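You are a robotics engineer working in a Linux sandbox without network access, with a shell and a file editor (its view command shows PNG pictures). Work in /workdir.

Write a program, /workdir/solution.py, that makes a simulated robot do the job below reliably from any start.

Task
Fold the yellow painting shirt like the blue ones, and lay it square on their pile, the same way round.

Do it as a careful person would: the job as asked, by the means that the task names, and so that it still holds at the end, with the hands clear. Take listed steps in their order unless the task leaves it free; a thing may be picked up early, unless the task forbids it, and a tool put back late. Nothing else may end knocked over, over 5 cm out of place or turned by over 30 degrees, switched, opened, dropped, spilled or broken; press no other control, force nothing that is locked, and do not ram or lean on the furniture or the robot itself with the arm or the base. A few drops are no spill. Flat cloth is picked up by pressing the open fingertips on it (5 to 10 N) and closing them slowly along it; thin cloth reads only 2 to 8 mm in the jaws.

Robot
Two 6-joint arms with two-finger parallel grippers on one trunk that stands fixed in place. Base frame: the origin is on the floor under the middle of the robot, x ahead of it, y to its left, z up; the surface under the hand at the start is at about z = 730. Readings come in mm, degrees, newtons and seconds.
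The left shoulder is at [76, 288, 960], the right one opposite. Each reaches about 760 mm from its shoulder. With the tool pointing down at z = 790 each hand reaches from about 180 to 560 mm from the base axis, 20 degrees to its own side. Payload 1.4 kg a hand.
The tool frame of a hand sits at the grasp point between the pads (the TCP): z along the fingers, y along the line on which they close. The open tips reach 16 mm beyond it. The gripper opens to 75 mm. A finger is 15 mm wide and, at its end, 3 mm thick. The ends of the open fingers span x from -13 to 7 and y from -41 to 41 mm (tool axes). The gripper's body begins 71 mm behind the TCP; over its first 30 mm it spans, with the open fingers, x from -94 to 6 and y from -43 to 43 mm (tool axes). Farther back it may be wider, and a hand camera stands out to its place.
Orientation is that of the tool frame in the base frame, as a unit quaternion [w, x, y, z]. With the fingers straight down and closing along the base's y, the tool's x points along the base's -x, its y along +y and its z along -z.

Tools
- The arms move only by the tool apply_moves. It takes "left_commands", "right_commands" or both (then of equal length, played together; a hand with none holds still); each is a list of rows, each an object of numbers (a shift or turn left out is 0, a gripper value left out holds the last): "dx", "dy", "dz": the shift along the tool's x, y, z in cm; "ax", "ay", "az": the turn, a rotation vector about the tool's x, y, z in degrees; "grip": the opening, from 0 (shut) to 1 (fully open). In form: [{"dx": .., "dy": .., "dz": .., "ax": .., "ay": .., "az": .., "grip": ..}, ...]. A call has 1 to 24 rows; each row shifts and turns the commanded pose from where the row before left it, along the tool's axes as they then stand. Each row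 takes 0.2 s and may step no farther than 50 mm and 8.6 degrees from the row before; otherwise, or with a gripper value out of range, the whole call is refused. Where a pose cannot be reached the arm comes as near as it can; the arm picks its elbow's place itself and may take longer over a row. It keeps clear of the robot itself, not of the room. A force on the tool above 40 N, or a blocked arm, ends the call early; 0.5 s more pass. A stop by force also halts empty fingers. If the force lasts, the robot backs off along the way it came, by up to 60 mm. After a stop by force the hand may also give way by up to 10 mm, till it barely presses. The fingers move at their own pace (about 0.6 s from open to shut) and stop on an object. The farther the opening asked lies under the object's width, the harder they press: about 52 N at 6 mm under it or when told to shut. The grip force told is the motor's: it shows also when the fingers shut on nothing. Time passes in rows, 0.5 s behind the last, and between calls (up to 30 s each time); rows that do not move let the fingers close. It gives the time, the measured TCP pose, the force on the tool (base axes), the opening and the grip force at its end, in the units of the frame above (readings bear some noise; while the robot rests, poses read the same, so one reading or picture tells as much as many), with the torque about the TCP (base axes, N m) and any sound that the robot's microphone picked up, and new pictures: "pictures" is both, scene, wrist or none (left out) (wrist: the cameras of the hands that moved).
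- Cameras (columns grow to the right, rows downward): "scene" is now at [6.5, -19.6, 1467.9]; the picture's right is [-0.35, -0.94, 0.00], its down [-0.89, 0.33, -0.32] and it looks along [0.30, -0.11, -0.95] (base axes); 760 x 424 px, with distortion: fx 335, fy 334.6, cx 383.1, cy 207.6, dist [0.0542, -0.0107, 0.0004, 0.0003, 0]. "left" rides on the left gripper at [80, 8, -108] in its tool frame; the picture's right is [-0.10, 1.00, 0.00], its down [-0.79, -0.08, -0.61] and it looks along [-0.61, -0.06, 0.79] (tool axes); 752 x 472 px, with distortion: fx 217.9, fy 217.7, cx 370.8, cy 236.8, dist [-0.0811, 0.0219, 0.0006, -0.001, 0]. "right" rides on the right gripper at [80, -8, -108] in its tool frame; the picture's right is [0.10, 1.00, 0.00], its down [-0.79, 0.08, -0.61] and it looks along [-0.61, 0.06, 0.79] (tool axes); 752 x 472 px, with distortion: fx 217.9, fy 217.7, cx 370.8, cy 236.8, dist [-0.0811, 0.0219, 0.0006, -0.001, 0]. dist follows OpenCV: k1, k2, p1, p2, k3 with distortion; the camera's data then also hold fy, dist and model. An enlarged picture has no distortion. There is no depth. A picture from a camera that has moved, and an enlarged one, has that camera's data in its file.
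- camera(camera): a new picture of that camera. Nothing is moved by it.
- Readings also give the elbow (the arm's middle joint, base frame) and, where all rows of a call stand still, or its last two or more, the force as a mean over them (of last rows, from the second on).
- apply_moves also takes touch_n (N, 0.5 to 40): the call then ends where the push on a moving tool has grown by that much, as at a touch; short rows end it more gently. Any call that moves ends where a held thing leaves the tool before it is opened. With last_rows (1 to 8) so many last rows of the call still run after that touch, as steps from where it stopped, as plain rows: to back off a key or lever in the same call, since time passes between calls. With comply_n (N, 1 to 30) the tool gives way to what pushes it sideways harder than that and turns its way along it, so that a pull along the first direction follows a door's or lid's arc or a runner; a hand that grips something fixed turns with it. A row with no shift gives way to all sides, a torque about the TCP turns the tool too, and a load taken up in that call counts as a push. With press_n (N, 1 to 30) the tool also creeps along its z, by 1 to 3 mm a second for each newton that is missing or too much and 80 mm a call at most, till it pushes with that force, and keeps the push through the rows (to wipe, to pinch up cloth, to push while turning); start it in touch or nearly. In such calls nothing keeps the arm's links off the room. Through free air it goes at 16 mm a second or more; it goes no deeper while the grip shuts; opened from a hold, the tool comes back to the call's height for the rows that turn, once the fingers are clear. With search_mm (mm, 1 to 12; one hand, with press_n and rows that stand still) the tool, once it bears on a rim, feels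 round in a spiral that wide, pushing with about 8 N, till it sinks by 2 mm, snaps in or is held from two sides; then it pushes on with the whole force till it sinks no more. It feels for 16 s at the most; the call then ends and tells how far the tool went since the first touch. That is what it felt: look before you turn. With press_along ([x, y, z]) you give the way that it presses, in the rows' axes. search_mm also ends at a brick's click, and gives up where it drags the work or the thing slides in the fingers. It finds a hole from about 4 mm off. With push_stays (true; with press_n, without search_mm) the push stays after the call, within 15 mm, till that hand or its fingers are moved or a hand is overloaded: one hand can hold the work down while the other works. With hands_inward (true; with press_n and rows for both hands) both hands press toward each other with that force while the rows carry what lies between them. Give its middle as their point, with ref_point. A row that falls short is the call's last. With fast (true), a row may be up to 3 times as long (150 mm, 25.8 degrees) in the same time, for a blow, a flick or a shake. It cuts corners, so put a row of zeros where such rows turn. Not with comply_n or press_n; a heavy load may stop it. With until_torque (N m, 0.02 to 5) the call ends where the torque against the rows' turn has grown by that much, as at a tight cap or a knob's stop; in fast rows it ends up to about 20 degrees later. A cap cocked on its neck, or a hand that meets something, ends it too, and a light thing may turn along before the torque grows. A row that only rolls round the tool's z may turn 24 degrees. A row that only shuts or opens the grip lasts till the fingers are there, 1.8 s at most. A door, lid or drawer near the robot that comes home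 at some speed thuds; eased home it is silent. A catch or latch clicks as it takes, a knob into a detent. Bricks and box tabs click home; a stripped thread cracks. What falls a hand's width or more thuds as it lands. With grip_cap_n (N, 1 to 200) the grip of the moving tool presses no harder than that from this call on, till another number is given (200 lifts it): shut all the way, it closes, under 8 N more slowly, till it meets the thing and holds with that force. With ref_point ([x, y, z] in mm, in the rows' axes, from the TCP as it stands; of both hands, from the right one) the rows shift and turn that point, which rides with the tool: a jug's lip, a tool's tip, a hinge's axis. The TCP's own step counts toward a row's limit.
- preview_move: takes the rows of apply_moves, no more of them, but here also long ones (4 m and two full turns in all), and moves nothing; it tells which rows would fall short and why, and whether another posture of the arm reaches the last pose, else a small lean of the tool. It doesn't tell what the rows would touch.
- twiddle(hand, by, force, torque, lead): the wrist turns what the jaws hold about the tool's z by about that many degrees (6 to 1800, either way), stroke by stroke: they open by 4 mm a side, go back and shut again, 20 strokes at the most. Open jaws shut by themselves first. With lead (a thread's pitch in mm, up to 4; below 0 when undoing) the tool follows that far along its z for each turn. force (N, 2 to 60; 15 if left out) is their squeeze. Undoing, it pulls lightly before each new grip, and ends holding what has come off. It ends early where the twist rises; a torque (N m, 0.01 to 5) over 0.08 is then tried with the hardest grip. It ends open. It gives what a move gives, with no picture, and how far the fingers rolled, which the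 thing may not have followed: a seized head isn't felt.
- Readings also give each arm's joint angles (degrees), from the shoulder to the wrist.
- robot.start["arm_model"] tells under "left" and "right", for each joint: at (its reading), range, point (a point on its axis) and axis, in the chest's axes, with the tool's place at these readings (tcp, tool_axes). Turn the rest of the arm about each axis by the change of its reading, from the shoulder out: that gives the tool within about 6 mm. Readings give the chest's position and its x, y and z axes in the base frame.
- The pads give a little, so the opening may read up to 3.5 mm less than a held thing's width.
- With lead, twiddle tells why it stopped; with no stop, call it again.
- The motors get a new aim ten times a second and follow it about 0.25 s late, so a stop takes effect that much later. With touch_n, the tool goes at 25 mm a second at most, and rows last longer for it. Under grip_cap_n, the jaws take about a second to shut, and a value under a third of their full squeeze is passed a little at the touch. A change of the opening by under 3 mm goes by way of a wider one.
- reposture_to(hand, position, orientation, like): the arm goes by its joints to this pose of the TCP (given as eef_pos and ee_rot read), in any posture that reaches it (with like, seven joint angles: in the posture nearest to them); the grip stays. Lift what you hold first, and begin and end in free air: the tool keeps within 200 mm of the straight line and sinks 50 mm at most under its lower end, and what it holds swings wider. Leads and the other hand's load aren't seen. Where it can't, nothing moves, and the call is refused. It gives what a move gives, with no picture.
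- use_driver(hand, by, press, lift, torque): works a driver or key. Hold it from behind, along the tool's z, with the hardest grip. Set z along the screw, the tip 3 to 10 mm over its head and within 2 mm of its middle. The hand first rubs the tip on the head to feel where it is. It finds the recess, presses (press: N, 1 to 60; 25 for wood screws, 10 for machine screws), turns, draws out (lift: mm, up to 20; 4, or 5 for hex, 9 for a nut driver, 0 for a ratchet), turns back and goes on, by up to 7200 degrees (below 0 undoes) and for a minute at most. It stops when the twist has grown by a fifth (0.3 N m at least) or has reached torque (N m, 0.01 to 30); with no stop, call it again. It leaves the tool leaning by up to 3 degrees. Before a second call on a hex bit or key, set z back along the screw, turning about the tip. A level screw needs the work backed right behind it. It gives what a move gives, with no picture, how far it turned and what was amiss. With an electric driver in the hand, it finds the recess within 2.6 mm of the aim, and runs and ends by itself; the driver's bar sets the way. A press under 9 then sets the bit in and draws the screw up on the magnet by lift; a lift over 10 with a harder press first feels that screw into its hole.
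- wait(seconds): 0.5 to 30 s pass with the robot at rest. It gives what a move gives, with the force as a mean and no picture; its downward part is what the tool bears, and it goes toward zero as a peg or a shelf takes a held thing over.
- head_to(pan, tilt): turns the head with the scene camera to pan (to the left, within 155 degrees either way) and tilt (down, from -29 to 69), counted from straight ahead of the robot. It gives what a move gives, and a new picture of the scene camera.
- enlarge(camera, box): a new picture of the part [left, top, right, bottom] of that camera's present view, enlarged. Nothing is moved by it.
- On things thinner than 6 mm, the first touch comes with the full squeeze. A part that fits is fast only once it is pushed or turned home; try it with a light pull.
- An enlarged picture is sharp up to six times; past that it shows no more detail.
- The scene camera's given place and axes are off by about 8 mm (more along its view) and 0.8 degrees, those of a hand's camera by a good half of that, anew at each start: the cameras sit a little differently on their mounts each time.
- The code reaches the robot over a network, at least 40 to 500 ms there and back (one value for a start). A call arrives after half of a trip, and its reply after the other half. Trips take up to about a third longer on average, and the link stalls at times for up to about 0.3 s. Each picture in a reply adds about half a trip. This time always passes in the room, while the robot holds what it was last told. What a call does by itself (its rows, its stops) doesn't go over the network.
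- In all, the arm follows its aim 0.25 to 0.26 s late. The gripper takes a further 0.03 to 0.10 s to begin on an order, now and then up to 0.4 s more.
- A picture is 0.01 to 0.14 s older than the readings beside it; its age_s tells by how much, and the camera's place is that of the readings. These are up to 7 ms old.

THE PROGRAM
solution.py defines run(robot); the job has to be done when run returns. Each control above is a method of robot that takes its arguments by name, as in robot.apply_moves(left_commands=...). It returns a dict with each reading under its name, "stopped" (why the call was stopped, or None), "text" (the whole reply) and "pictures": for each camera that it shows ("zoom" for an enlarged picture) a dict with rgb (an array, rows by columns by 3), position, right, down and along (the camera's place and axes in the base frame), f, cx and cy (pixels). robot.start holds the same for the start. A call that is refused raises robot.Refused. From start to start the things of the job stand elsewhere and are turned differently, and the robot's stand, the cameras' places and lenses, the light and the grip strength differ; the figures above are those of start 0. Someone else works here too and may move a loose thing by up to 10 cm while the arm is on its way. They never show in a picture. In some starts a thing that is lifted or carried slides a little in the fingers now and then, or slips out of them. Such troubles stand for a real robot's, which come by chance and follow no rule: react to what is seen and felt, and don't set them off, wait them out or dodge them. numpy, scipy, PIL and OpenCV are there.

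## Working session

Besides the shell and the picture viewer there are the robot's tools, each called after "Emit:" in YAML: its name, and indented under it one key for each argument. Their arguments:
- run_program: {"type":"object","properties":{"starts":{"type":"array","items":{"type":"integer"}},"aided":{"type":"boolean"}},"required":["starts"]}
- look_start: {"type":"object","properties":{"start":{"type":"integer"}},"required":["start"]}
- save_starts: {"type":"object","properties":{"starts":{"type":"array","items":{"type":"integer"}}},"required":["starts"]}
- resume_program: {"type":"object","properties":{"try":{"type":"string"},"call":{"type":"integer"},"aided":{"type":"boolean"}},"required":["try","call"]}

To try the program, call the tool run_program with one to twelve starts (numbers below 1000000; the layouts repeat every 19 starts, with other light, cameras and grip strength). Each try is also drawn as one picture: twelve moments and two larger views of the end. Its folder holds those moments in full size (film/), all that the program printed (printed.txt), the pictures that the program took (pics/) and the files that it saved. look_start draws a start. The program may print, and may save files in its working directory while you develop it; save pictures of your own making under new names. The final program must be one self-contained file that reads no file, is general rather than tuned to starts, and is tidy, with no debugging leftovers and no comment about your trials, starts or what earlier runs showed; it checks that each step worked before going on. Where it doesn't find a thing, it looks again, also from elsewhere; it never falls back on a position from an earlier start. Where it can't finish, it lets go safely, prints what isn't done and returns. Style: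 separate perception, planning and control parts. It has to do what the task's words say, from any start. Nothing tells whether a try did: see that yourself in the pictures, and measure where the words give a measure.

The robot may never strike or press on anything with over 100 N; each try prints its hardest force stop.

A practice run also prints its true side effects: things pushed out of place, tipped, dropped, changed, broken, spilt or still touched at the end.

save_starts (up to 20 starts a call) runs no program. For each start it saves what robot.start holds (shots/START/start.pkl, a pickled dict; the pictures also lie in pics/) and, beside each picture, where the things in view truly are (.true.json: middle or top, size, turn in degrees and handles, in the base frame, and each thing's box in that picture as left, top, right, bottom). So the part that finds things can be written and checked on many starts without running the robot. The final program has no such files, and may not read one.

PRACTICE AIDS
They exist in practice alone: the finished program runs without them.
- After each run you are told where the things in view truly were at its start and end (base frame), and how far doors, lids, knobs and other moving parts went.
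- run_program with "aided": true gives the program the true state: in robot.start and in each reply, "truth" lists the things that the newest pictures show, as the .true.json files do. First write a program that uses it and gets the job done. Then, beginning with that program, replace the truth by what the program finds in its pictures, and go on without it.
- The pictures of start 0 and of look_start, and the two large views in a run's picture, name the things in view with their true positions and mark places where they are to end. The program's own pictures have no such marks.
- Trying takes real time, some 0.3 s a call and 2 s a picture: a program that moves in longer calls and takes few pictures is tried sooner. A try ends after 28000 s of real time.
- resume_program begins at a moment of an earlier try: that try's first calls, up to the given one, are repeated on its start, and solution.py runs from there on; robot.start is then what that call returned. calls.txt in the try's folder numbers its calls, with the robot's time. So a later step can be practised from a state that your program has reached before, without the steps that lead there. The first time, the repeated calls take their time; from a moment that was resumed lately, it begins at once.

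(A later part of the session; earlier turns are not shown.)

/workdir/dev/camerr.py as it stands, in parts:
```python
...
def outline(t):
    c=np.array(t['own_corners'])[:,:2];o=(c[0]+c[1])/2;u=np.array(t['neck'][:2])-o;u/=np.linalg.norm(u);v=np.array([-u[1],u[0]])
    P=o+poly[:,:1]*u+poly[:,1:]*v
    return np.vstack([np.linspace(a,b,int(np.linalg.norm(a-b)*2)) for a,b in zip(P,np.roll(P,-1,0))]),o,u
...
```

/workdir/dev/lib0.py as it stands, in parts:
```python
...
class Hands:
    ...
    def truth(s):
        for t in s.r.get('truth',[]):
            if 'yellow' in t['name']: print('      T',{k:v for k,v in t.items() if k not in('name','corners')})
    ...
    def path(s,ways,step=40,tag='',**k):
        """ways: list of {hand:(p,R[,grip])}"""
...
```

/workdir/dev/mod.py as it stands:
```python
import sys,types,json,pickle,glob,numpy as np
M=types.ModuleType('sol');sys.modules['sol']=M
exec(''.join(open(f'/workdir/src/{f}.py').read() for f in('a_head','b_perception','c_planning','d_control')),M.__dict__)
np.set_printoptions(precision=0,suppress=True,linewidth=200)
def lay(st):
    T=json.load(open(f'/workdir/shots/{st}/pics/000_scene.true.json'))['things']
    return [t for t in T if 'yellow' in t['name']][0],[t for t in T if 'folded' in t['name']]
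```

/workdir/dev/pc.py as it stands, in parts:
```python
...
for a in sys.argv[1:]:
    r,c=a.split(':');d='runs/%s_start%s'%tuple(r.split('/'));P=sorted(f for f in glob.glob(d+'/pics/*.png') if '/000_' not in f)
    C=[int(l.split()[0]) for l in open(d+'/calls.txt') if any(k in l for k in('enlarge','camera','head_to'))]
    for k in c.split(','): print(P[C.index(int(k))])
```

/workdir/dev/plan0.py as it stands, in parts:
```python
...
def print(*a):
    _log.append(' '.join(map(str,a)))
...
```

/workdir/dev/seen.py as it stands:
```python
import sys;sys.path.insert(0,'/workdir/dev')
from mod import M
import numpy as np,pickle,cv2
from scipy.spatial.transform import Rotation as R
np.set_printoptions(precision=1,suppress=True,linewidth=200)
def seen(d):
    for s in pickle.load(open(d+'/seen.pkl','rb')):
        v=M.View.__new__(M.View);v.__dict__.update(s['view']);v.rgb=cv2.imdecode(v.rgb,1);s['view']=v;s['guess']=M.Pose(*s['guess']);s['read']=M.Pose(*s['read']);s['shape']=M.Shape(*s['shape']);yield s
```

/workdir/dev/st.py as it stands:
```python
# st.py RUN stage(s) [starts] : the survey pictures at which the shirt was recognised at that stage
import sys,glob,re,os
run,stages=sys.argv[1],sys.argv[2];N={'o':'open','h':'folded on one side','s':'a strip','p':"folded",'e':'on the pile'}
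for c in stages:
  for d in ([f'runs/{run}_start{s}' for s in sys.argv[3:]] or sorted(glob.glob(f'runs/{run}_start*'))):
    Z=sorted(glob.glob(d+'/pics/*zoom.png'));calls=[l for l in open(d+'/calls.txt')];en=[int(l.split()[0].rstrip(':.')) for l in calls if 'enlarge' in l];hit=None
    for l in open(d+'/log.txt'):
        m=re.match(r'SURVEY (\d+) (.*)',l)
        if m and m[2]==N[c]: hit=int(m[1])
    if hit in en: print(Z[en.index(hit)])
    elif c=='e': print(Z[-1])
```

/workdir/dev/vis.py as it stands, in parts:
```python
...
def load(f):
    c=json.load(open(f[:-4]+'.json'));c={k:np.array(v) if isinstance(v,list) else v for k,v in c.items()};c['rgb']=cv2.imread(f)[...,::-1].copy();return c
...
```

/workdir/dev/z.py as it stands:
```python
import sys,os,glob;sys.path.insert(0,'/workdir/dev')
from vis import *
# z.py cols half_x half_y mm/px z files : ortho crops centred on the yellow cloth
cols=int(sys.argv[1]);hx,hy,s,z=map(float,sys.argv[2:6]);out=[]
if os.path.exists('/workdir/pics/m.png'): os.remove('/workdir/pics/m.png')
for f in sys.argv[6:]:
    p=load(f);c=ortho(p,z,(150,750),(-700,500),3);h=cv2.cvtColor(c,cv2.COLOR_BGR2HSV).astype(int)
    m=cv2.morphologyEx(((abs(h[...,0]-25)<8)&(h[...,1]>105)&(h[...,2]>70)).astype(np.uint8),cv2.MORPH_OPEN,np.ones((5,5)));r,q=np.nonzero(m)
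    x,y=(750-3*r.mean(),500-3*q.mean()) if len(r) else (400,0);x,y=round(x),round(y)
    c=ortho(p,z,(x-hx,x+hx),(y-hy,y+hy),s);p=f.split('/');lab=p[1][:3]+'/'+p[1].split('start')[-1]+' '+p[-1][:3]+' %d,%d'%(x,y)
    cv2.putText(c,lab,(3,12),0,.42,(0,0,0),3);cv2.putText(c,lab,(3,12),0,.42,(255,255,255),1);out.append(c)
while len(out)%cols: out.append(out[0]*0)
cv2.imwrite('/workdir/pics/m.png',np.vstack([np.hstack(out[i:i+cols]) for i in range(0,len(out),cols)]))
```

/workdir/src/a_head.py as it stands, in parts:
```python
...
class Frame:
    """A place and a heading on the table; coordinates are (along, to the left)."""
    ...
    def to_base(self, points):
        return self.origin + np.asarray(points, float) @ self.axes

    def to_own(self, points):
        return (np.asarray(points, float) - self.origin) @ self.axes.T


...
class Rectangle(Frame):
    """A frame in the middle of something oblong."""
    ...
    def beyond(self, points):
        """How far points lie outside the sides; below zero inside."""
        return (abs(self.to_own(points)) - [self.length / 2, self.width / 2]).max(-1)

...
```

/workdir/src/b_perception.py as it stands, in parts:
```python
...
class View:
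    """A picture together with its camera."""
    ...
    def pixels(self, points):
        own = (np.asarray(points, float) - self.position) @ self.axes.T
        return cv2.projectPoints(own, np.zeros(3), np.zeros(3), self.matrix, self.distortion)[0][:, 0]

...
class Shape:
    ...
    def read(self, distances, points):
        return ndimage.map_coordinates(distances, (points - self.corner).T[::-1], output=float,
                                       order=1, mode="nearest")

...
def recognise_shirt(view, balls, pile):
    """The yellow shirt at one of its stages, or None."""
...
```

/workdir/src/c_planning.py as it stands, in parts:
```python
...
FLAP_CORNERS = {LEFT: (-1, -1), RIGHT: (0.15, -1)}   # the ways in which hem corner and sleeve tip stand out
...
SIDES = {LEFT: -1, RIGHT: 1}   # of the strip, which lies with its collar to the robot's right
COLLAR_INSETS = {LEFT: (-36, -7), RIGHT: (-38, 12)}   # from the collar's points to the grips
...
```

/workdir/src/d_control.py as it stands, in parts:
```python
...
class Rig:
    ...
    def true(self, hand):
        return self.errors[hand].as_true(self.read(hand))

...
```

View /workdir/pics/m.png

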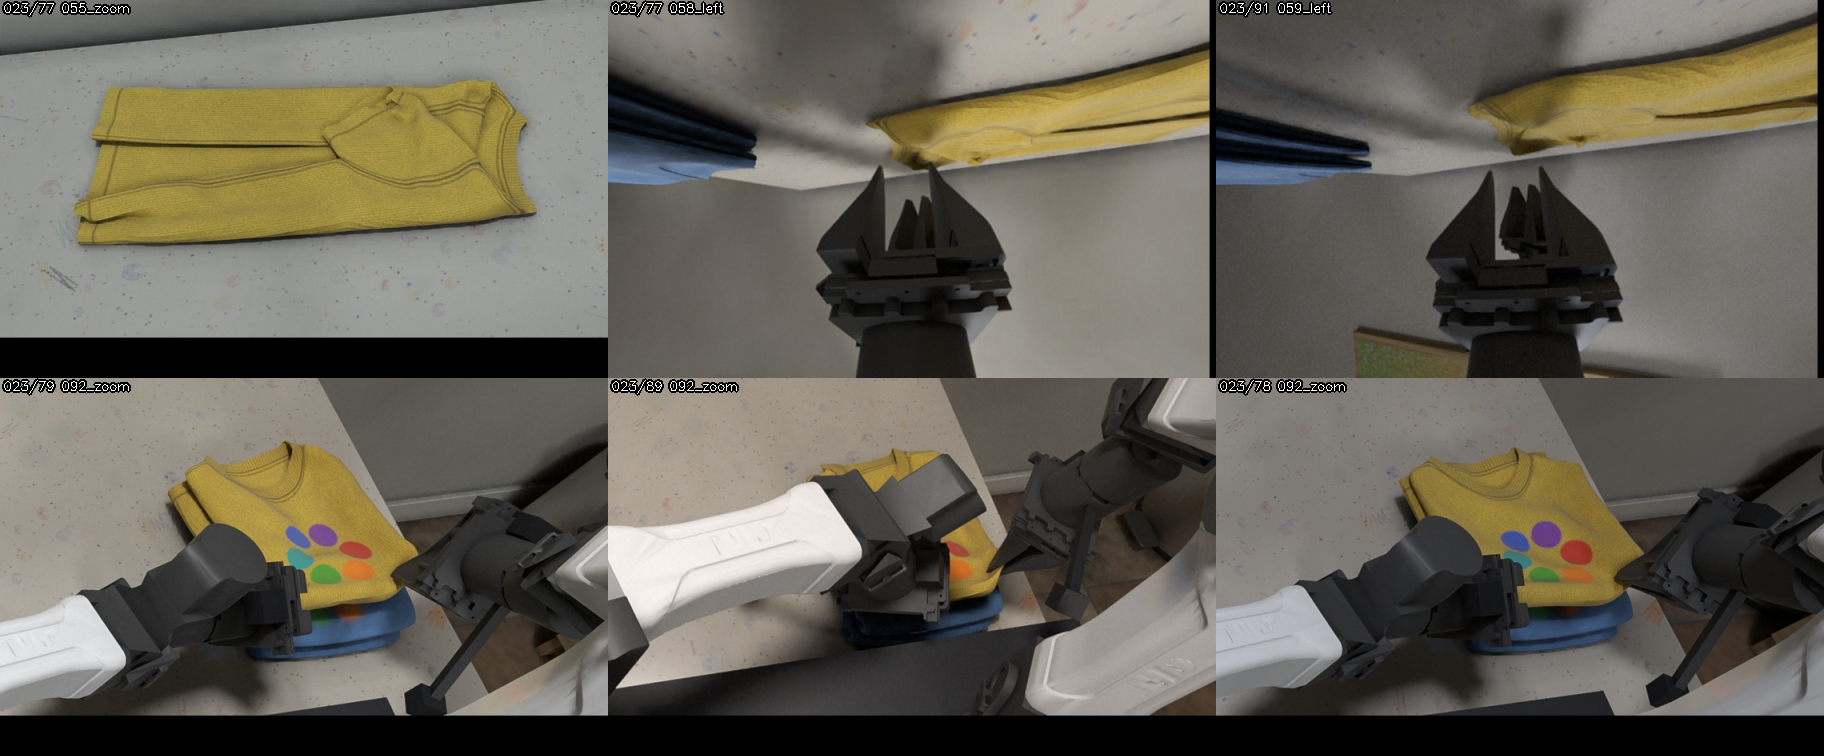

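```bash
cd /workdir; python3 - <<'E'
import pickle,json,glob,numpy as np
T=pickle.load(open('runs/023_start86/truth.pkl','rb'));print(T[0][1]);print(T[-1])
print([t for t in json.load(open('shots/10/pics/000_scene.true.json'))['things'] if 'folded' in t['name']])
for d in sorted(glob.glob('runs/023_*')):
    t=pickle.load(open(d+'/truth.pkl','rb'))[-1];L=[l.strip()[14:] for l in open(d+'/log.txt') if 'fit_rectangle' in l and 'refit' not in l]
    print(d[-2:],t[1].get('size'),t[1]['centre'],t[1]['top_z'],t[2],L[-2:])
E
```

```text
{'name': 'yellow painting shirt', 'centre': [447.0, 97.0, 732.0], 'corners': [[518.0, -171.0, 733.0], [602.0, 326.0, 733.0], [247.0, 300.0, 732.0], [191.0, -29.0, 732.0]], 'top_z': 740.0, 'own_corners': [[247.0, 300.0, 732.0], [191.0, -29.0, 732.0], [518.0, -171.0, 733.0], [602.0, 326.0, 733.0]], 'lies_open': 1.0, 'neck': [647.0, 63.0, 732.0]}
(82, {'name': 'yellow painting shirt', 'centre': [340.0, -326.0, 784.0], 'corners': [[430.0, -432.0, 783.0], [452.0, -236.0, 771.0], [263.0, -228.0, 787.0], [245.0, -405.0, 781.0]], 'top_z': 804.0, 'own_corners': [[445.0, -282.0, 780.0], [438.0, -345.0, 781.0], [375.0, -318.0, 780.0], [336.0, -287.0, 778.0]], 'lies_open': 0.28, 'neck': [445.0, -324.0, 779.0]}, [([358.0, -333.0], -89.0)])
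[{'name': 'folded painting shirt', 'centre': [358.0, -333.0, 761.0], 'size': [189.0, 229.0, 21.0], 'yaw': -89.0, 'tilt': 0, 'foot_top_z': [751.0, 772.0], 'box': [529, 232, 614, 332]}, {'name': 'folded painting shirt', 'centre': [356.0, -330.0, 740.0], 'size': [189.0, 229.0, 21.0], 'yaw': -91.0, 'tilt': 0, 'foot_top_z': [728.0, 752.0], 'box': [521, 236, 594, 334]}]
76 None [286.0, -472.0, 785.0] 822.0 [([308.0, -483.0], -89.0)] ['B [ 302.3 -484. ] h0.6 213x178', 'Y [ 301.2 -476.6] h-1.1 200x227']
77 None [528.0, -28.0, 738.0] 764.0 [([308.0, -383.0], -89.0)] ['Y [515.   -4.9] h-82.8 410x175', 'Y [518.1 -11.4] h-79.8 412x175']
78 None [345.0, -473.0, 784.0] 805.0 [([358.0, -483.0], -89.0)] ['B [ 341.2 -477.2] h0.0 211x175', 'Y [ 342.7 -473.9] h-0.6 198x197']
79 None [344.0, -484.0, 784.0] 808.0 [([358.0, -483.0], -89.0)] ['B [ 350.  -483.9] h0.5 212x176', 'Y [ 351.1 -491.7] h14.2 201x193']
83 None [353.0, -390.0, 783.0] 808.0 [([358.0, -383.0], -89.0)] ['B [ 364.5 -390.6] h0.4 214x179', 'Y [ 372.9 -403.6] h-0.8 200x201']
84 None [343.0, -374.0, 784.0] 807.0 [([358.0, -383.0], -89.0)] ['B [ 350.  -386.3] h0.2 214x179', 'Y [ 350.2 -382.4] h-1.5 205x198']
86 None [340.0, -326.0, 784.0] 804.0 [([358.0, -333.0], -89.0)] ['B [ 346.2 -337. ] h1.0 213x178', 'Y [ 344.2 -336.1] h-2.0 200x199']
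87 None [343.0, -383.0, 784.0] 810.0 [([358.0, -383.0], -89.0)] ['B [ 352.2 -383.2] h1.4 212x176', 'Y [ 352.9 -388.2] h1.4 198x190']
88 None [343.0, -472.0, 784.0] 810.0 [([358.0, -483.0], -89.0)] ['B [ 352.6 -481.9] h0.8 211x176', 'Y [ 355.  -478.8] h-3.5 201x207']
89 None [280.0, -330.0, 784.0] 806.0 [([308.0, -333.0], -89.0)] ['B [ 299.8 -325.6] h1.0 212x176', 'Y [ 287.1 -325.2] h9.0 202x192']
91 None [347.0, -427.0, 784.0] 808.0 [([358.0, -433.0], -89.0)] ['B [ 353.5 -433.7] h0.8 215x179', 'Y [ 357.3 -430. ] h-2.3 200x202']
92 None [395.0, -380.0, 784.0] 811.0 [([408.0, -383.0], -89.0)] ['B [ 400.4 -380.1] h0.9 211x175', 'Y [ 405. -384.] h1.5 199x186']
```

```bash
cd /workdir; cat > dev/fin.py <<'E'
import pickle,json,glob,numpy as np,sys,re
np.set_printoptions(precision=0,suppress=True,linewidth=200)
for d in sorted(glob.glob('runs/%s_*'%sys.argv[1])):
    T={t[0]:t for t in pickle.load(open(d+'/truth.pkl','rb'))};S={m[2]:int(m[1]) for m in re.finditer(r'SURVEY (\d+) (.*)',open(d+'/log.txt').read())}
    o=d.split('start')[-1]+' tops '+' '.join('%d'%(T[n][1]['top_z']-(772 if 'pile' in k else 730)) for k,n in S.items() if n in T and k!='open')
    if 'folded' in S:
        t=T[S['folded']][1];o+=' p-neck %d'%(t['neck'][1]-np.mean(t['own_corners'][:2],0)[1])
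    if 'on the pile' in S:
        _,t,p=T[S['on the pile']];p=[q[2] for q in T.values() if q[2]][0];c=np.array(p[0][0])
        o+=' corners '+' '.join(str((np.array(k[:2])-c).astype(int)) for k in t['corners'])+' neck %s hem %d mid %s'%((t['neck'][:2]-c).astype(int),np.mean(t['own_corners'][:2],0)[0]-c[0],(t['centre'][:2]-c).astype(int))
    print(o)
E
python3 dev/fin.py 023; python3 -c "
import cv2;i=cv2.imread('runs/023_start86/film.png');print(i.shape)"; ls runs/023_start86/film
```

```text
76 tops 30 40 61 50 p-neck 21 corners [ 90 -98] [ 69 113] [-103   96] [-107  -95] neck [93  1] hem 74 mid [-22  11]
77 tops 24 34
78 tops 20 33 39 33 p-neck 0 corners [-106  -78] [ 90 -72] [ 87 111] [-97  97] neck [90 15] hem 82 mid [-13  10]
79 tops 22 34 46 36 p-neck 12 corners [ -82 -105] [106 -51] [ 61 116] [-108   59] neck [87 21] hem 80 mid [-14  -1]
83 tops 23 31 38 36 p-neck 12 corners [  84 -111] [107  79] [-90  84] [-93 -89] neck [95 10] hem 94 mid [-5 -7]
84 tops 23 37 45 35 p-neck 26 corners [ 74 -89] [ 84 104] [-95  96] [-112  -72] neck [95  3] hem 79 mid [-15   9]
86 tops 22 34 40 32 p-neck 5 corners [ 72 -99] [94 97] [-95 105] [-113  -72] neck [87  9] hem 83 mid [-18   7]
87 tops 20 42 38 38 p-neck 9 corners [-107  -88] [ 91 -83] [89 97] [-105   80] neck [86 -1] hem 88 mid [-15   0]
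88 tops 25 39 56 38 p-neck -36 corners [  65 -103] [101  99] [-88 112] [-113  -63] neck [94 -4] hem 87 mid [-15  11]
89 tops 19 35 43 34 p-neck 24 corners [-104  -95] [ 81 -68] [ 51 113] [-130   70] neck [83 20] hem 60 mid [-28   3]
91 tops 23 33 41 36 p-neck 3 corners [ 88 -84] [103 104] [-97  94] [-110  -72] neck [92  8] hem 92 mid [-11   6]
92 tops 24 36 40 39 p-neck 14 corners [ 88 -96] [99 92] [-104   83] [-102  -81] neck [92 14] hem 87 mid [-13   3]
(1000, 1280, 3)
00_0s.png
01_12s.png
02_26s.png
03_42s.png
04_58s.png
05_71s.png
06_77s.png
07_94s.png
08_109s.png
09_127s.png
10_142s.png
11_155s.png
```

View /workdir/runs/023_start86/film.png

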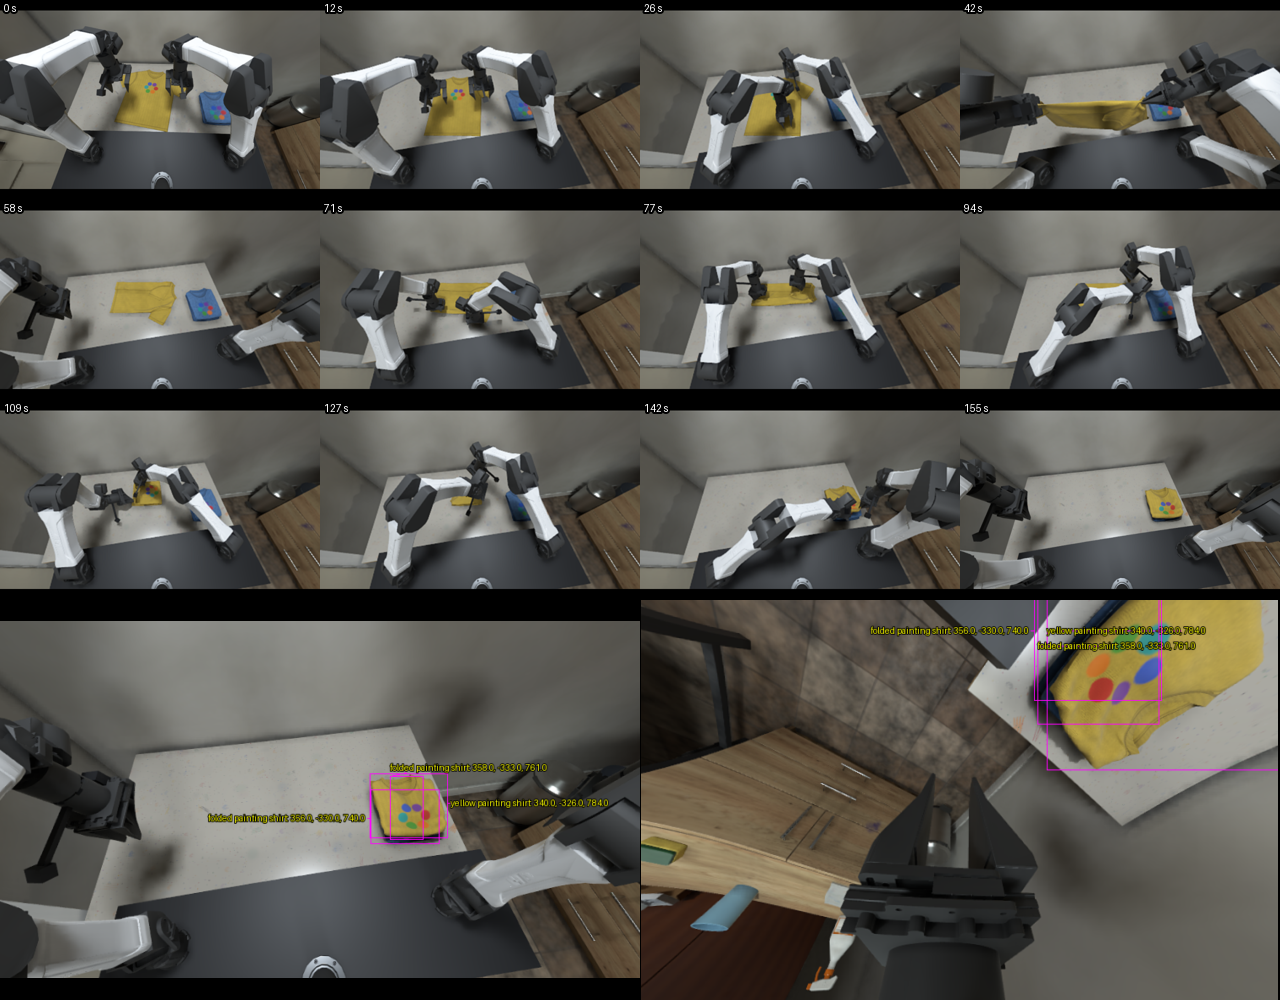

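```bash
cd /workdir/dev; python3 - <<'E'
from seen import *
out=[]
for d in ('020_start26','020_start40','020_start53'):
    for s in seen('/workdir/runs/'+d):
        if s['shape'].hue==M.BLUE_HUE:
            v=s['view'];c=s['shape'].outline.mean(0)
            X,Y=np.meshgrid(c[0]+np.arange(150,-150,-.5),c[1]+np.arange(130,-130,-.5),indexing='ij')
            px=v.pixels(np.c_[X.ravel(),Y.ravel(),np.full(X.size,765)]).astype(np.float32).reshape(*X.shape,2)
            out.append(cv2.convertScaleAbs(cv2.remap(v.rgb,px[...,0],px[...,1],cv2.INTER_CUBIC)[...,::-1],alpha=1.4));print(v.position-np.r_[c,765])
cv2.imwrite('/workdir/pics/m.png',np.hstack(out))
E
```

```text
[-76.9  53.  257.9]
[-70.2  48.1 264.7]
[-65.9  51.4 262.7]
```

View /workdir/pics/m.png

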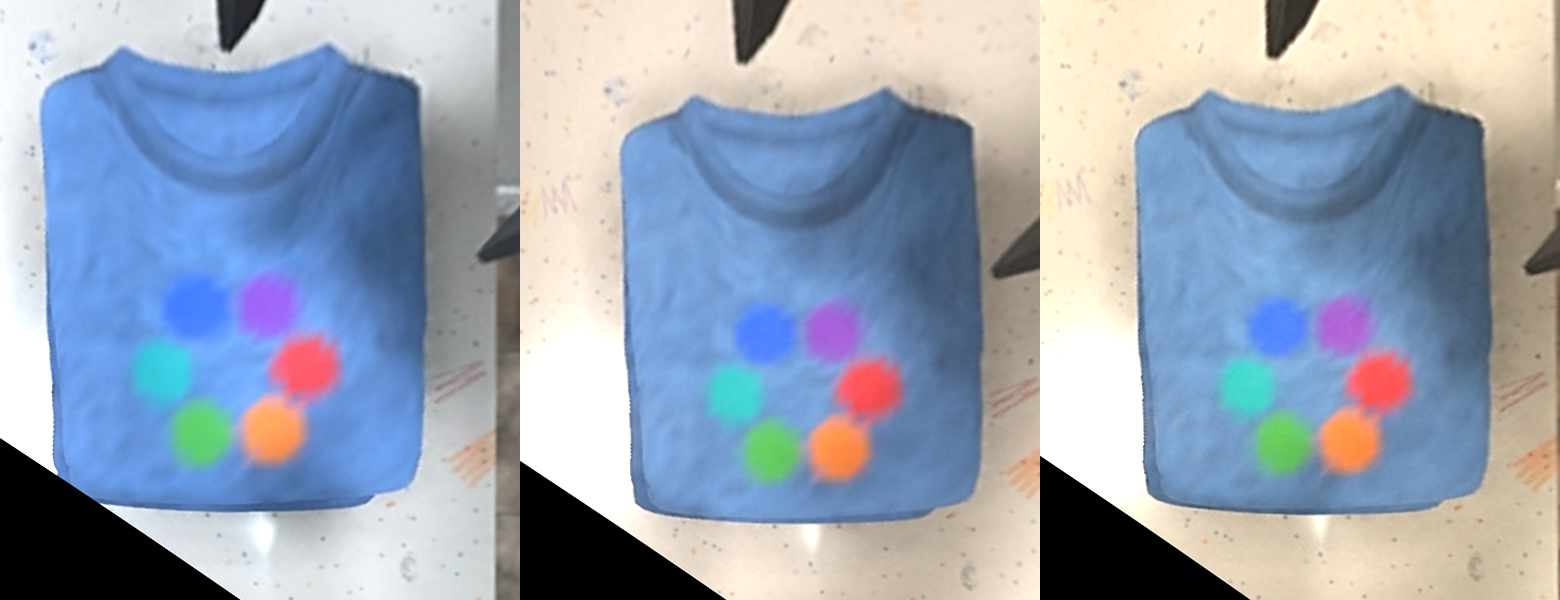

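```bash
cd /workdir; python3 - <<'E'
import glob,re
for r in ('016','017','018','020','021','023'):
    o=r+': '
    for d in sorted(glob.glob(f'runs/{r}_start*')):
        L=open(d+'/log.txt').read().split('\n');ws=[]
        for i,l in enumerate(L):
            if 'carry/' in l: ws.append('>'+re.findall(r'\| l .*? w([\d.]+)',l)[0]);break
            if ' shut/' in l and ' shut/' not in L[i+1] and '| l' in l: ws.append(re.findall(r'\| l .*? w([\d.]+)',l)[0])
        o+=d.split('start')[-1]+'='+','.join(ws)+' '
    print(o)
E
grep -E "HELD|SURVEY" runs/023_start76/log.txt | head -5 | tr '\n' ' '; grep -E "HELD|SURVEY" runs/023_start86/log.txt | tr '\n' ' '; sed -n 18,32p runs/023_start76/log.txt | cut -c1-140;  python3 dev/z.py 4 210 250 1.3 735 $(python3 dev/st.py 023 h)
```

```text
016: 0=1.2,4.3,>3.9 13=2.9,>2.9 16=2.9,>3.2 17=3.1,>2.9 3=2.8,>2.8 8=3.6,>3.6 
017: 19=3.9,>3.3 20=3.2,>2.8 21=2.8,>2.8 23=3.4,>3.0 25=4.1,>3.8 26= 
018: 19=3.8,>3.4 22=2.4,>2.4 24=2.3,>2.3 26= 32=3.1,>2.9 35=4.3,>4.1 
020: 26=3.0,>2.7 38=1.0,4.0,>3.3 39=3.4,>3.0 40=3.0,>2.7 43=2.9,>2.5 48=3.2,>2.9 51=3.1,>2.9 52=1.7,3.8,>3.8 53=2.9,>2.9 55=3.1,>2.9 
021: 58=3.2,>2.8 59=4.7,>2.8 60=4.2,>3.8 61=3.2,>2.7 64=3.9,>3.5 65=5.3,>3.0 66=3.6,>3.2 67=3.2,>2.9 70=3.2,>2.7 71=3.1,>2.3 73= 75=3.0,>2.9 
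023: 76=2.2,>2.2 77=3.4,>2.9 78=2.8,>2.8 79=2.4,>2.4 83=2.8,>2.5 84=3.2,>3.0 86=3.2,>2.9 87=3.1,>2.8 88=2.9,>2.6 89=3.1,>2.9 91=3.7,>3.4 92=2.9,>2.9 
SURVEY 5 open SURVEY 11 open HELD 24 SURVEY 29 folded on one side HELD 40 SURVEY 5 open SURVEY 11 open HELD 23 SURVEY 28 folded on one side HELD 39 SURVEY 44 a strip HELD 55 SURVEY 60 folded HELD 77 SURVEY 82 on the pile SURVEY 11 open
     fit_cut [177.6 -94.5] h2.8 s1.000 q1.00
     recognise_shirt ('open', 160378)
12 23s travel/take | l [ 206. -190.  817.] F[-5.  8.  2.] w38.1 | r [ 568. -179.  808.] F[-14.  -3.   0.] w38.1
     locate_hand [ 1.8  0.3 -2.4] [ 0.9 -0.  -0.1] q0.79
     locate_hand [-0.  -1.3 -5.5] [ 0.3 -0.2 -0.2] q0.98
15 25s touch/pinch | l [ 203. -194.  773.] F[-0. -1.  2.] w38.1 | r [ 572. -176.  772.] F[-10.  -3.   2.] w38.1
16 26s touch/pinch | l [ 204. -192.  753.] F[-7.  8.  8.] w38.1 | r [ 568. -171.  748.] F[-2. -1.  6.] w38.1
     miss [-0.7  0.7  3.6] [-2.   2.2  3.3] elbow 65.6 61.2
17 28s shut/pinch | l [ 202. -192.  753.] F[-4.  8.  7.] w38.1 | r [ 567. -171.  747.] F[-5. -3.  7.] w38.1
18 29s shut/pinch | l [ 204. -193.  753.] F[-2.  2.  6.] w2.4 | r [ 568. -169.  747.] F[-11.  -4.   8.] w2.7
19 30s shut/pinch | l [ 204. -193.  759.] F[-0.  1. -2.] w2.2 | r [ 564. -171.  750.] F[ 0. -0. -1.] w2.7
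20 38s carry/fold_first_side | l [ 234.  247. 1118.] F[-2. -3.  2.] w2.2 | r [ 215. -124. 1105.] F[ 2.  0. -1.] w2.6
21 39s carry/fold_first_side | l [ 239.  253. 1118.] F[-2. -4.  4.] w2.2 | r [ 205. -119. 1104.] F[ 0.  3. -0.] w2.6
22 46s carry/fold_first_side | l [606. 206. 766.] F[ 5. -1. -0.] w2.2 | r [ 553. -150.  759.] F[-14.  -2.   1.] w2.6
```

View /workdir/pics/m.png

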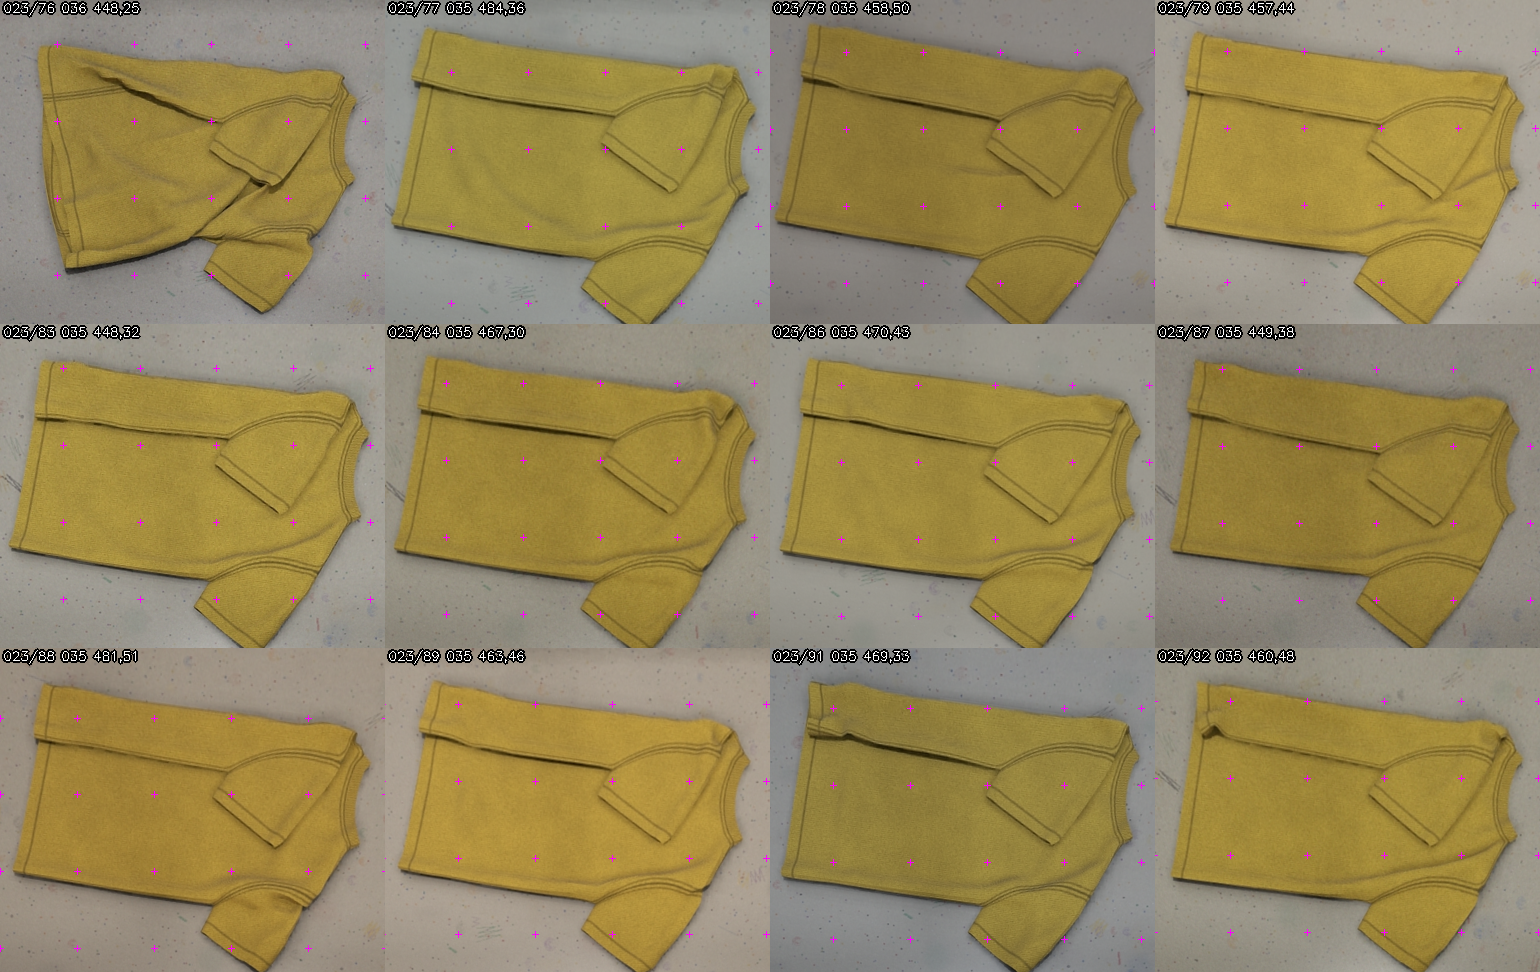

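```bash
cd /workdir; cat > dev/lv.py <<'E'
import sys;sys.path.insert(0,'/workdir/dev')
from seen import *
import glob,json,re
def view_at(d,call,shift=True):
    P=sorted(f for f in glob.glob(d+'/pics/*.png') if '/000_' not in f)
    C=[int(l.split()[0]) for l in open(d+'/calls.txt') if any(k in l for k in('enlarge','camera','head_to'))]
    f=P[C.index(call)];j=json.load(open(f[:-4]+'.json'));j['rgb']=cv2.imread(f)[...,::-1];v=M.View(j)
    if shift and 'zoom' in f: v.position+=eval(re.findall(r'_STATE= (.*)',open(d+'/log.txt').read())[-1])[0]
    return v
def surveys(d):
    S={}
    for m in re.finditer(r'SURVEY (\d+) (.*)',open(d+'/log.txt').read()): S.setdefault(m[2],int(m[1]))
    return S
NOB=np.array([[0,0,3000,1.]]);FAR=M.Rectangle(np.array([0,-2000.]),0,200,200)
def shirt_at(d,stage):
    S=surveys(d);return M.recognise_shirt(view_at(d,S[stage]),NOB,FAR) if stage in S else None
def dirs(r): return sorted(glob.glob('/workdir/runs/%s_start*'%r),key=lambda d:int(d.split('start')[-1]))
E
cd dev; python3 - <<'E'
from lv import *
np.set_printoptions(precision=0)
for d in dirs('023'):
    s=shirt_at(d,M.HALF_FOLDED);rim=s.frame.to_own(s.shape.outline);o=[rim[(rim@M.FLAP_CORNERS[h]).argmax()] for h in M.BOTH]
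    t=shirt_at(d,M.STRIP);hem=M.Frame(t.frame.to_base((-t.frame.length/2,0)),t.frame.heading);rim=hem.to_own(t.shape.outline);c=[]
    for h,side in M.SIDES.items():
        half=rim[side*rim[:,1]>30];p=half[half[:,0]>half[:,0].max()-2].mean(0);g=p+M.COLLAR_INSETS[h]
        c+=[p,'in %.0f'%-t.shape.beyond(hem.to_base([g]))[0],'edge %.0f'%half[abs(half[:,0]-g[0]+8)<4][:,1].mean()]
    print(d[-2:],s.frame.origin,'%.0f'%s.frame.heading,*o,'|',*c)
E
```

```text
76 [524. 229.] -94 [  45. -201.] [ 317. -241.] | [416. -59.] in 25 edge -92 [419.  44.] in 24 edge 84
77 [537. 252.] -98 [  -5. -154.] [ 330. -252.] | [432. -71.] in -2 edge -77 [434.  34.] in 26 edge 85
78 [546. 249.] -100 [  -4. -161.] [ 343. -253.] | [443. -55.] in 26 edge -87 [437.  50.] in 24 edge 92
79 [539. 245.] -97 [  -9. -153.] [ 336. -252.] | [439. -54.] in 17 edge -78 [437.  47.] in 22 edge 85
83 [545. 250.] -98 [  -6. -156.] [ 332. -250.] | [433. -60.] in 18 edge -85 [435.  46.] in 25 edge 92
84 [541. 248.] -98 [  -5. -159.] [ 334. -255.] | [435. -67.] in 1 edge -76 [437.  38.] in 25 edge 86
86 [539. 248.] -97 [  -6. -157.] [ 340. -248.] | [437. -54.] in 19 edge -80 [436.  49.] in 25 edge 87
87 [537. 245.] -97 [  -5. -158.] [ 336. -251.] | [436. -52.] in 22 edge -80 [431.  51.] in 24 edge 87
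88 [547. 251.] -98 [  -3. -157.] [ 338. -241.] | [431. -53.] in 22 edge -90 [434.  50.] in 21 edge 92
89 [538. 255.] -98 [  -7. -151.] [ 331. -250.] | [434. -60.] in 6 edge -75 [434.  41.] in 26 edge 87
91 [543. 247.] -98 [  -3. -162.] [ 325. -251.] | [434. -58.] in 18 edge -85 [433.  44.] in 29 edge 88
92 [539. 250.] -97 [  -5. -160.] [ 340. -247.] | [435. -57.] in 13 edge -80 [433.  44.] in 25 edge 86
```

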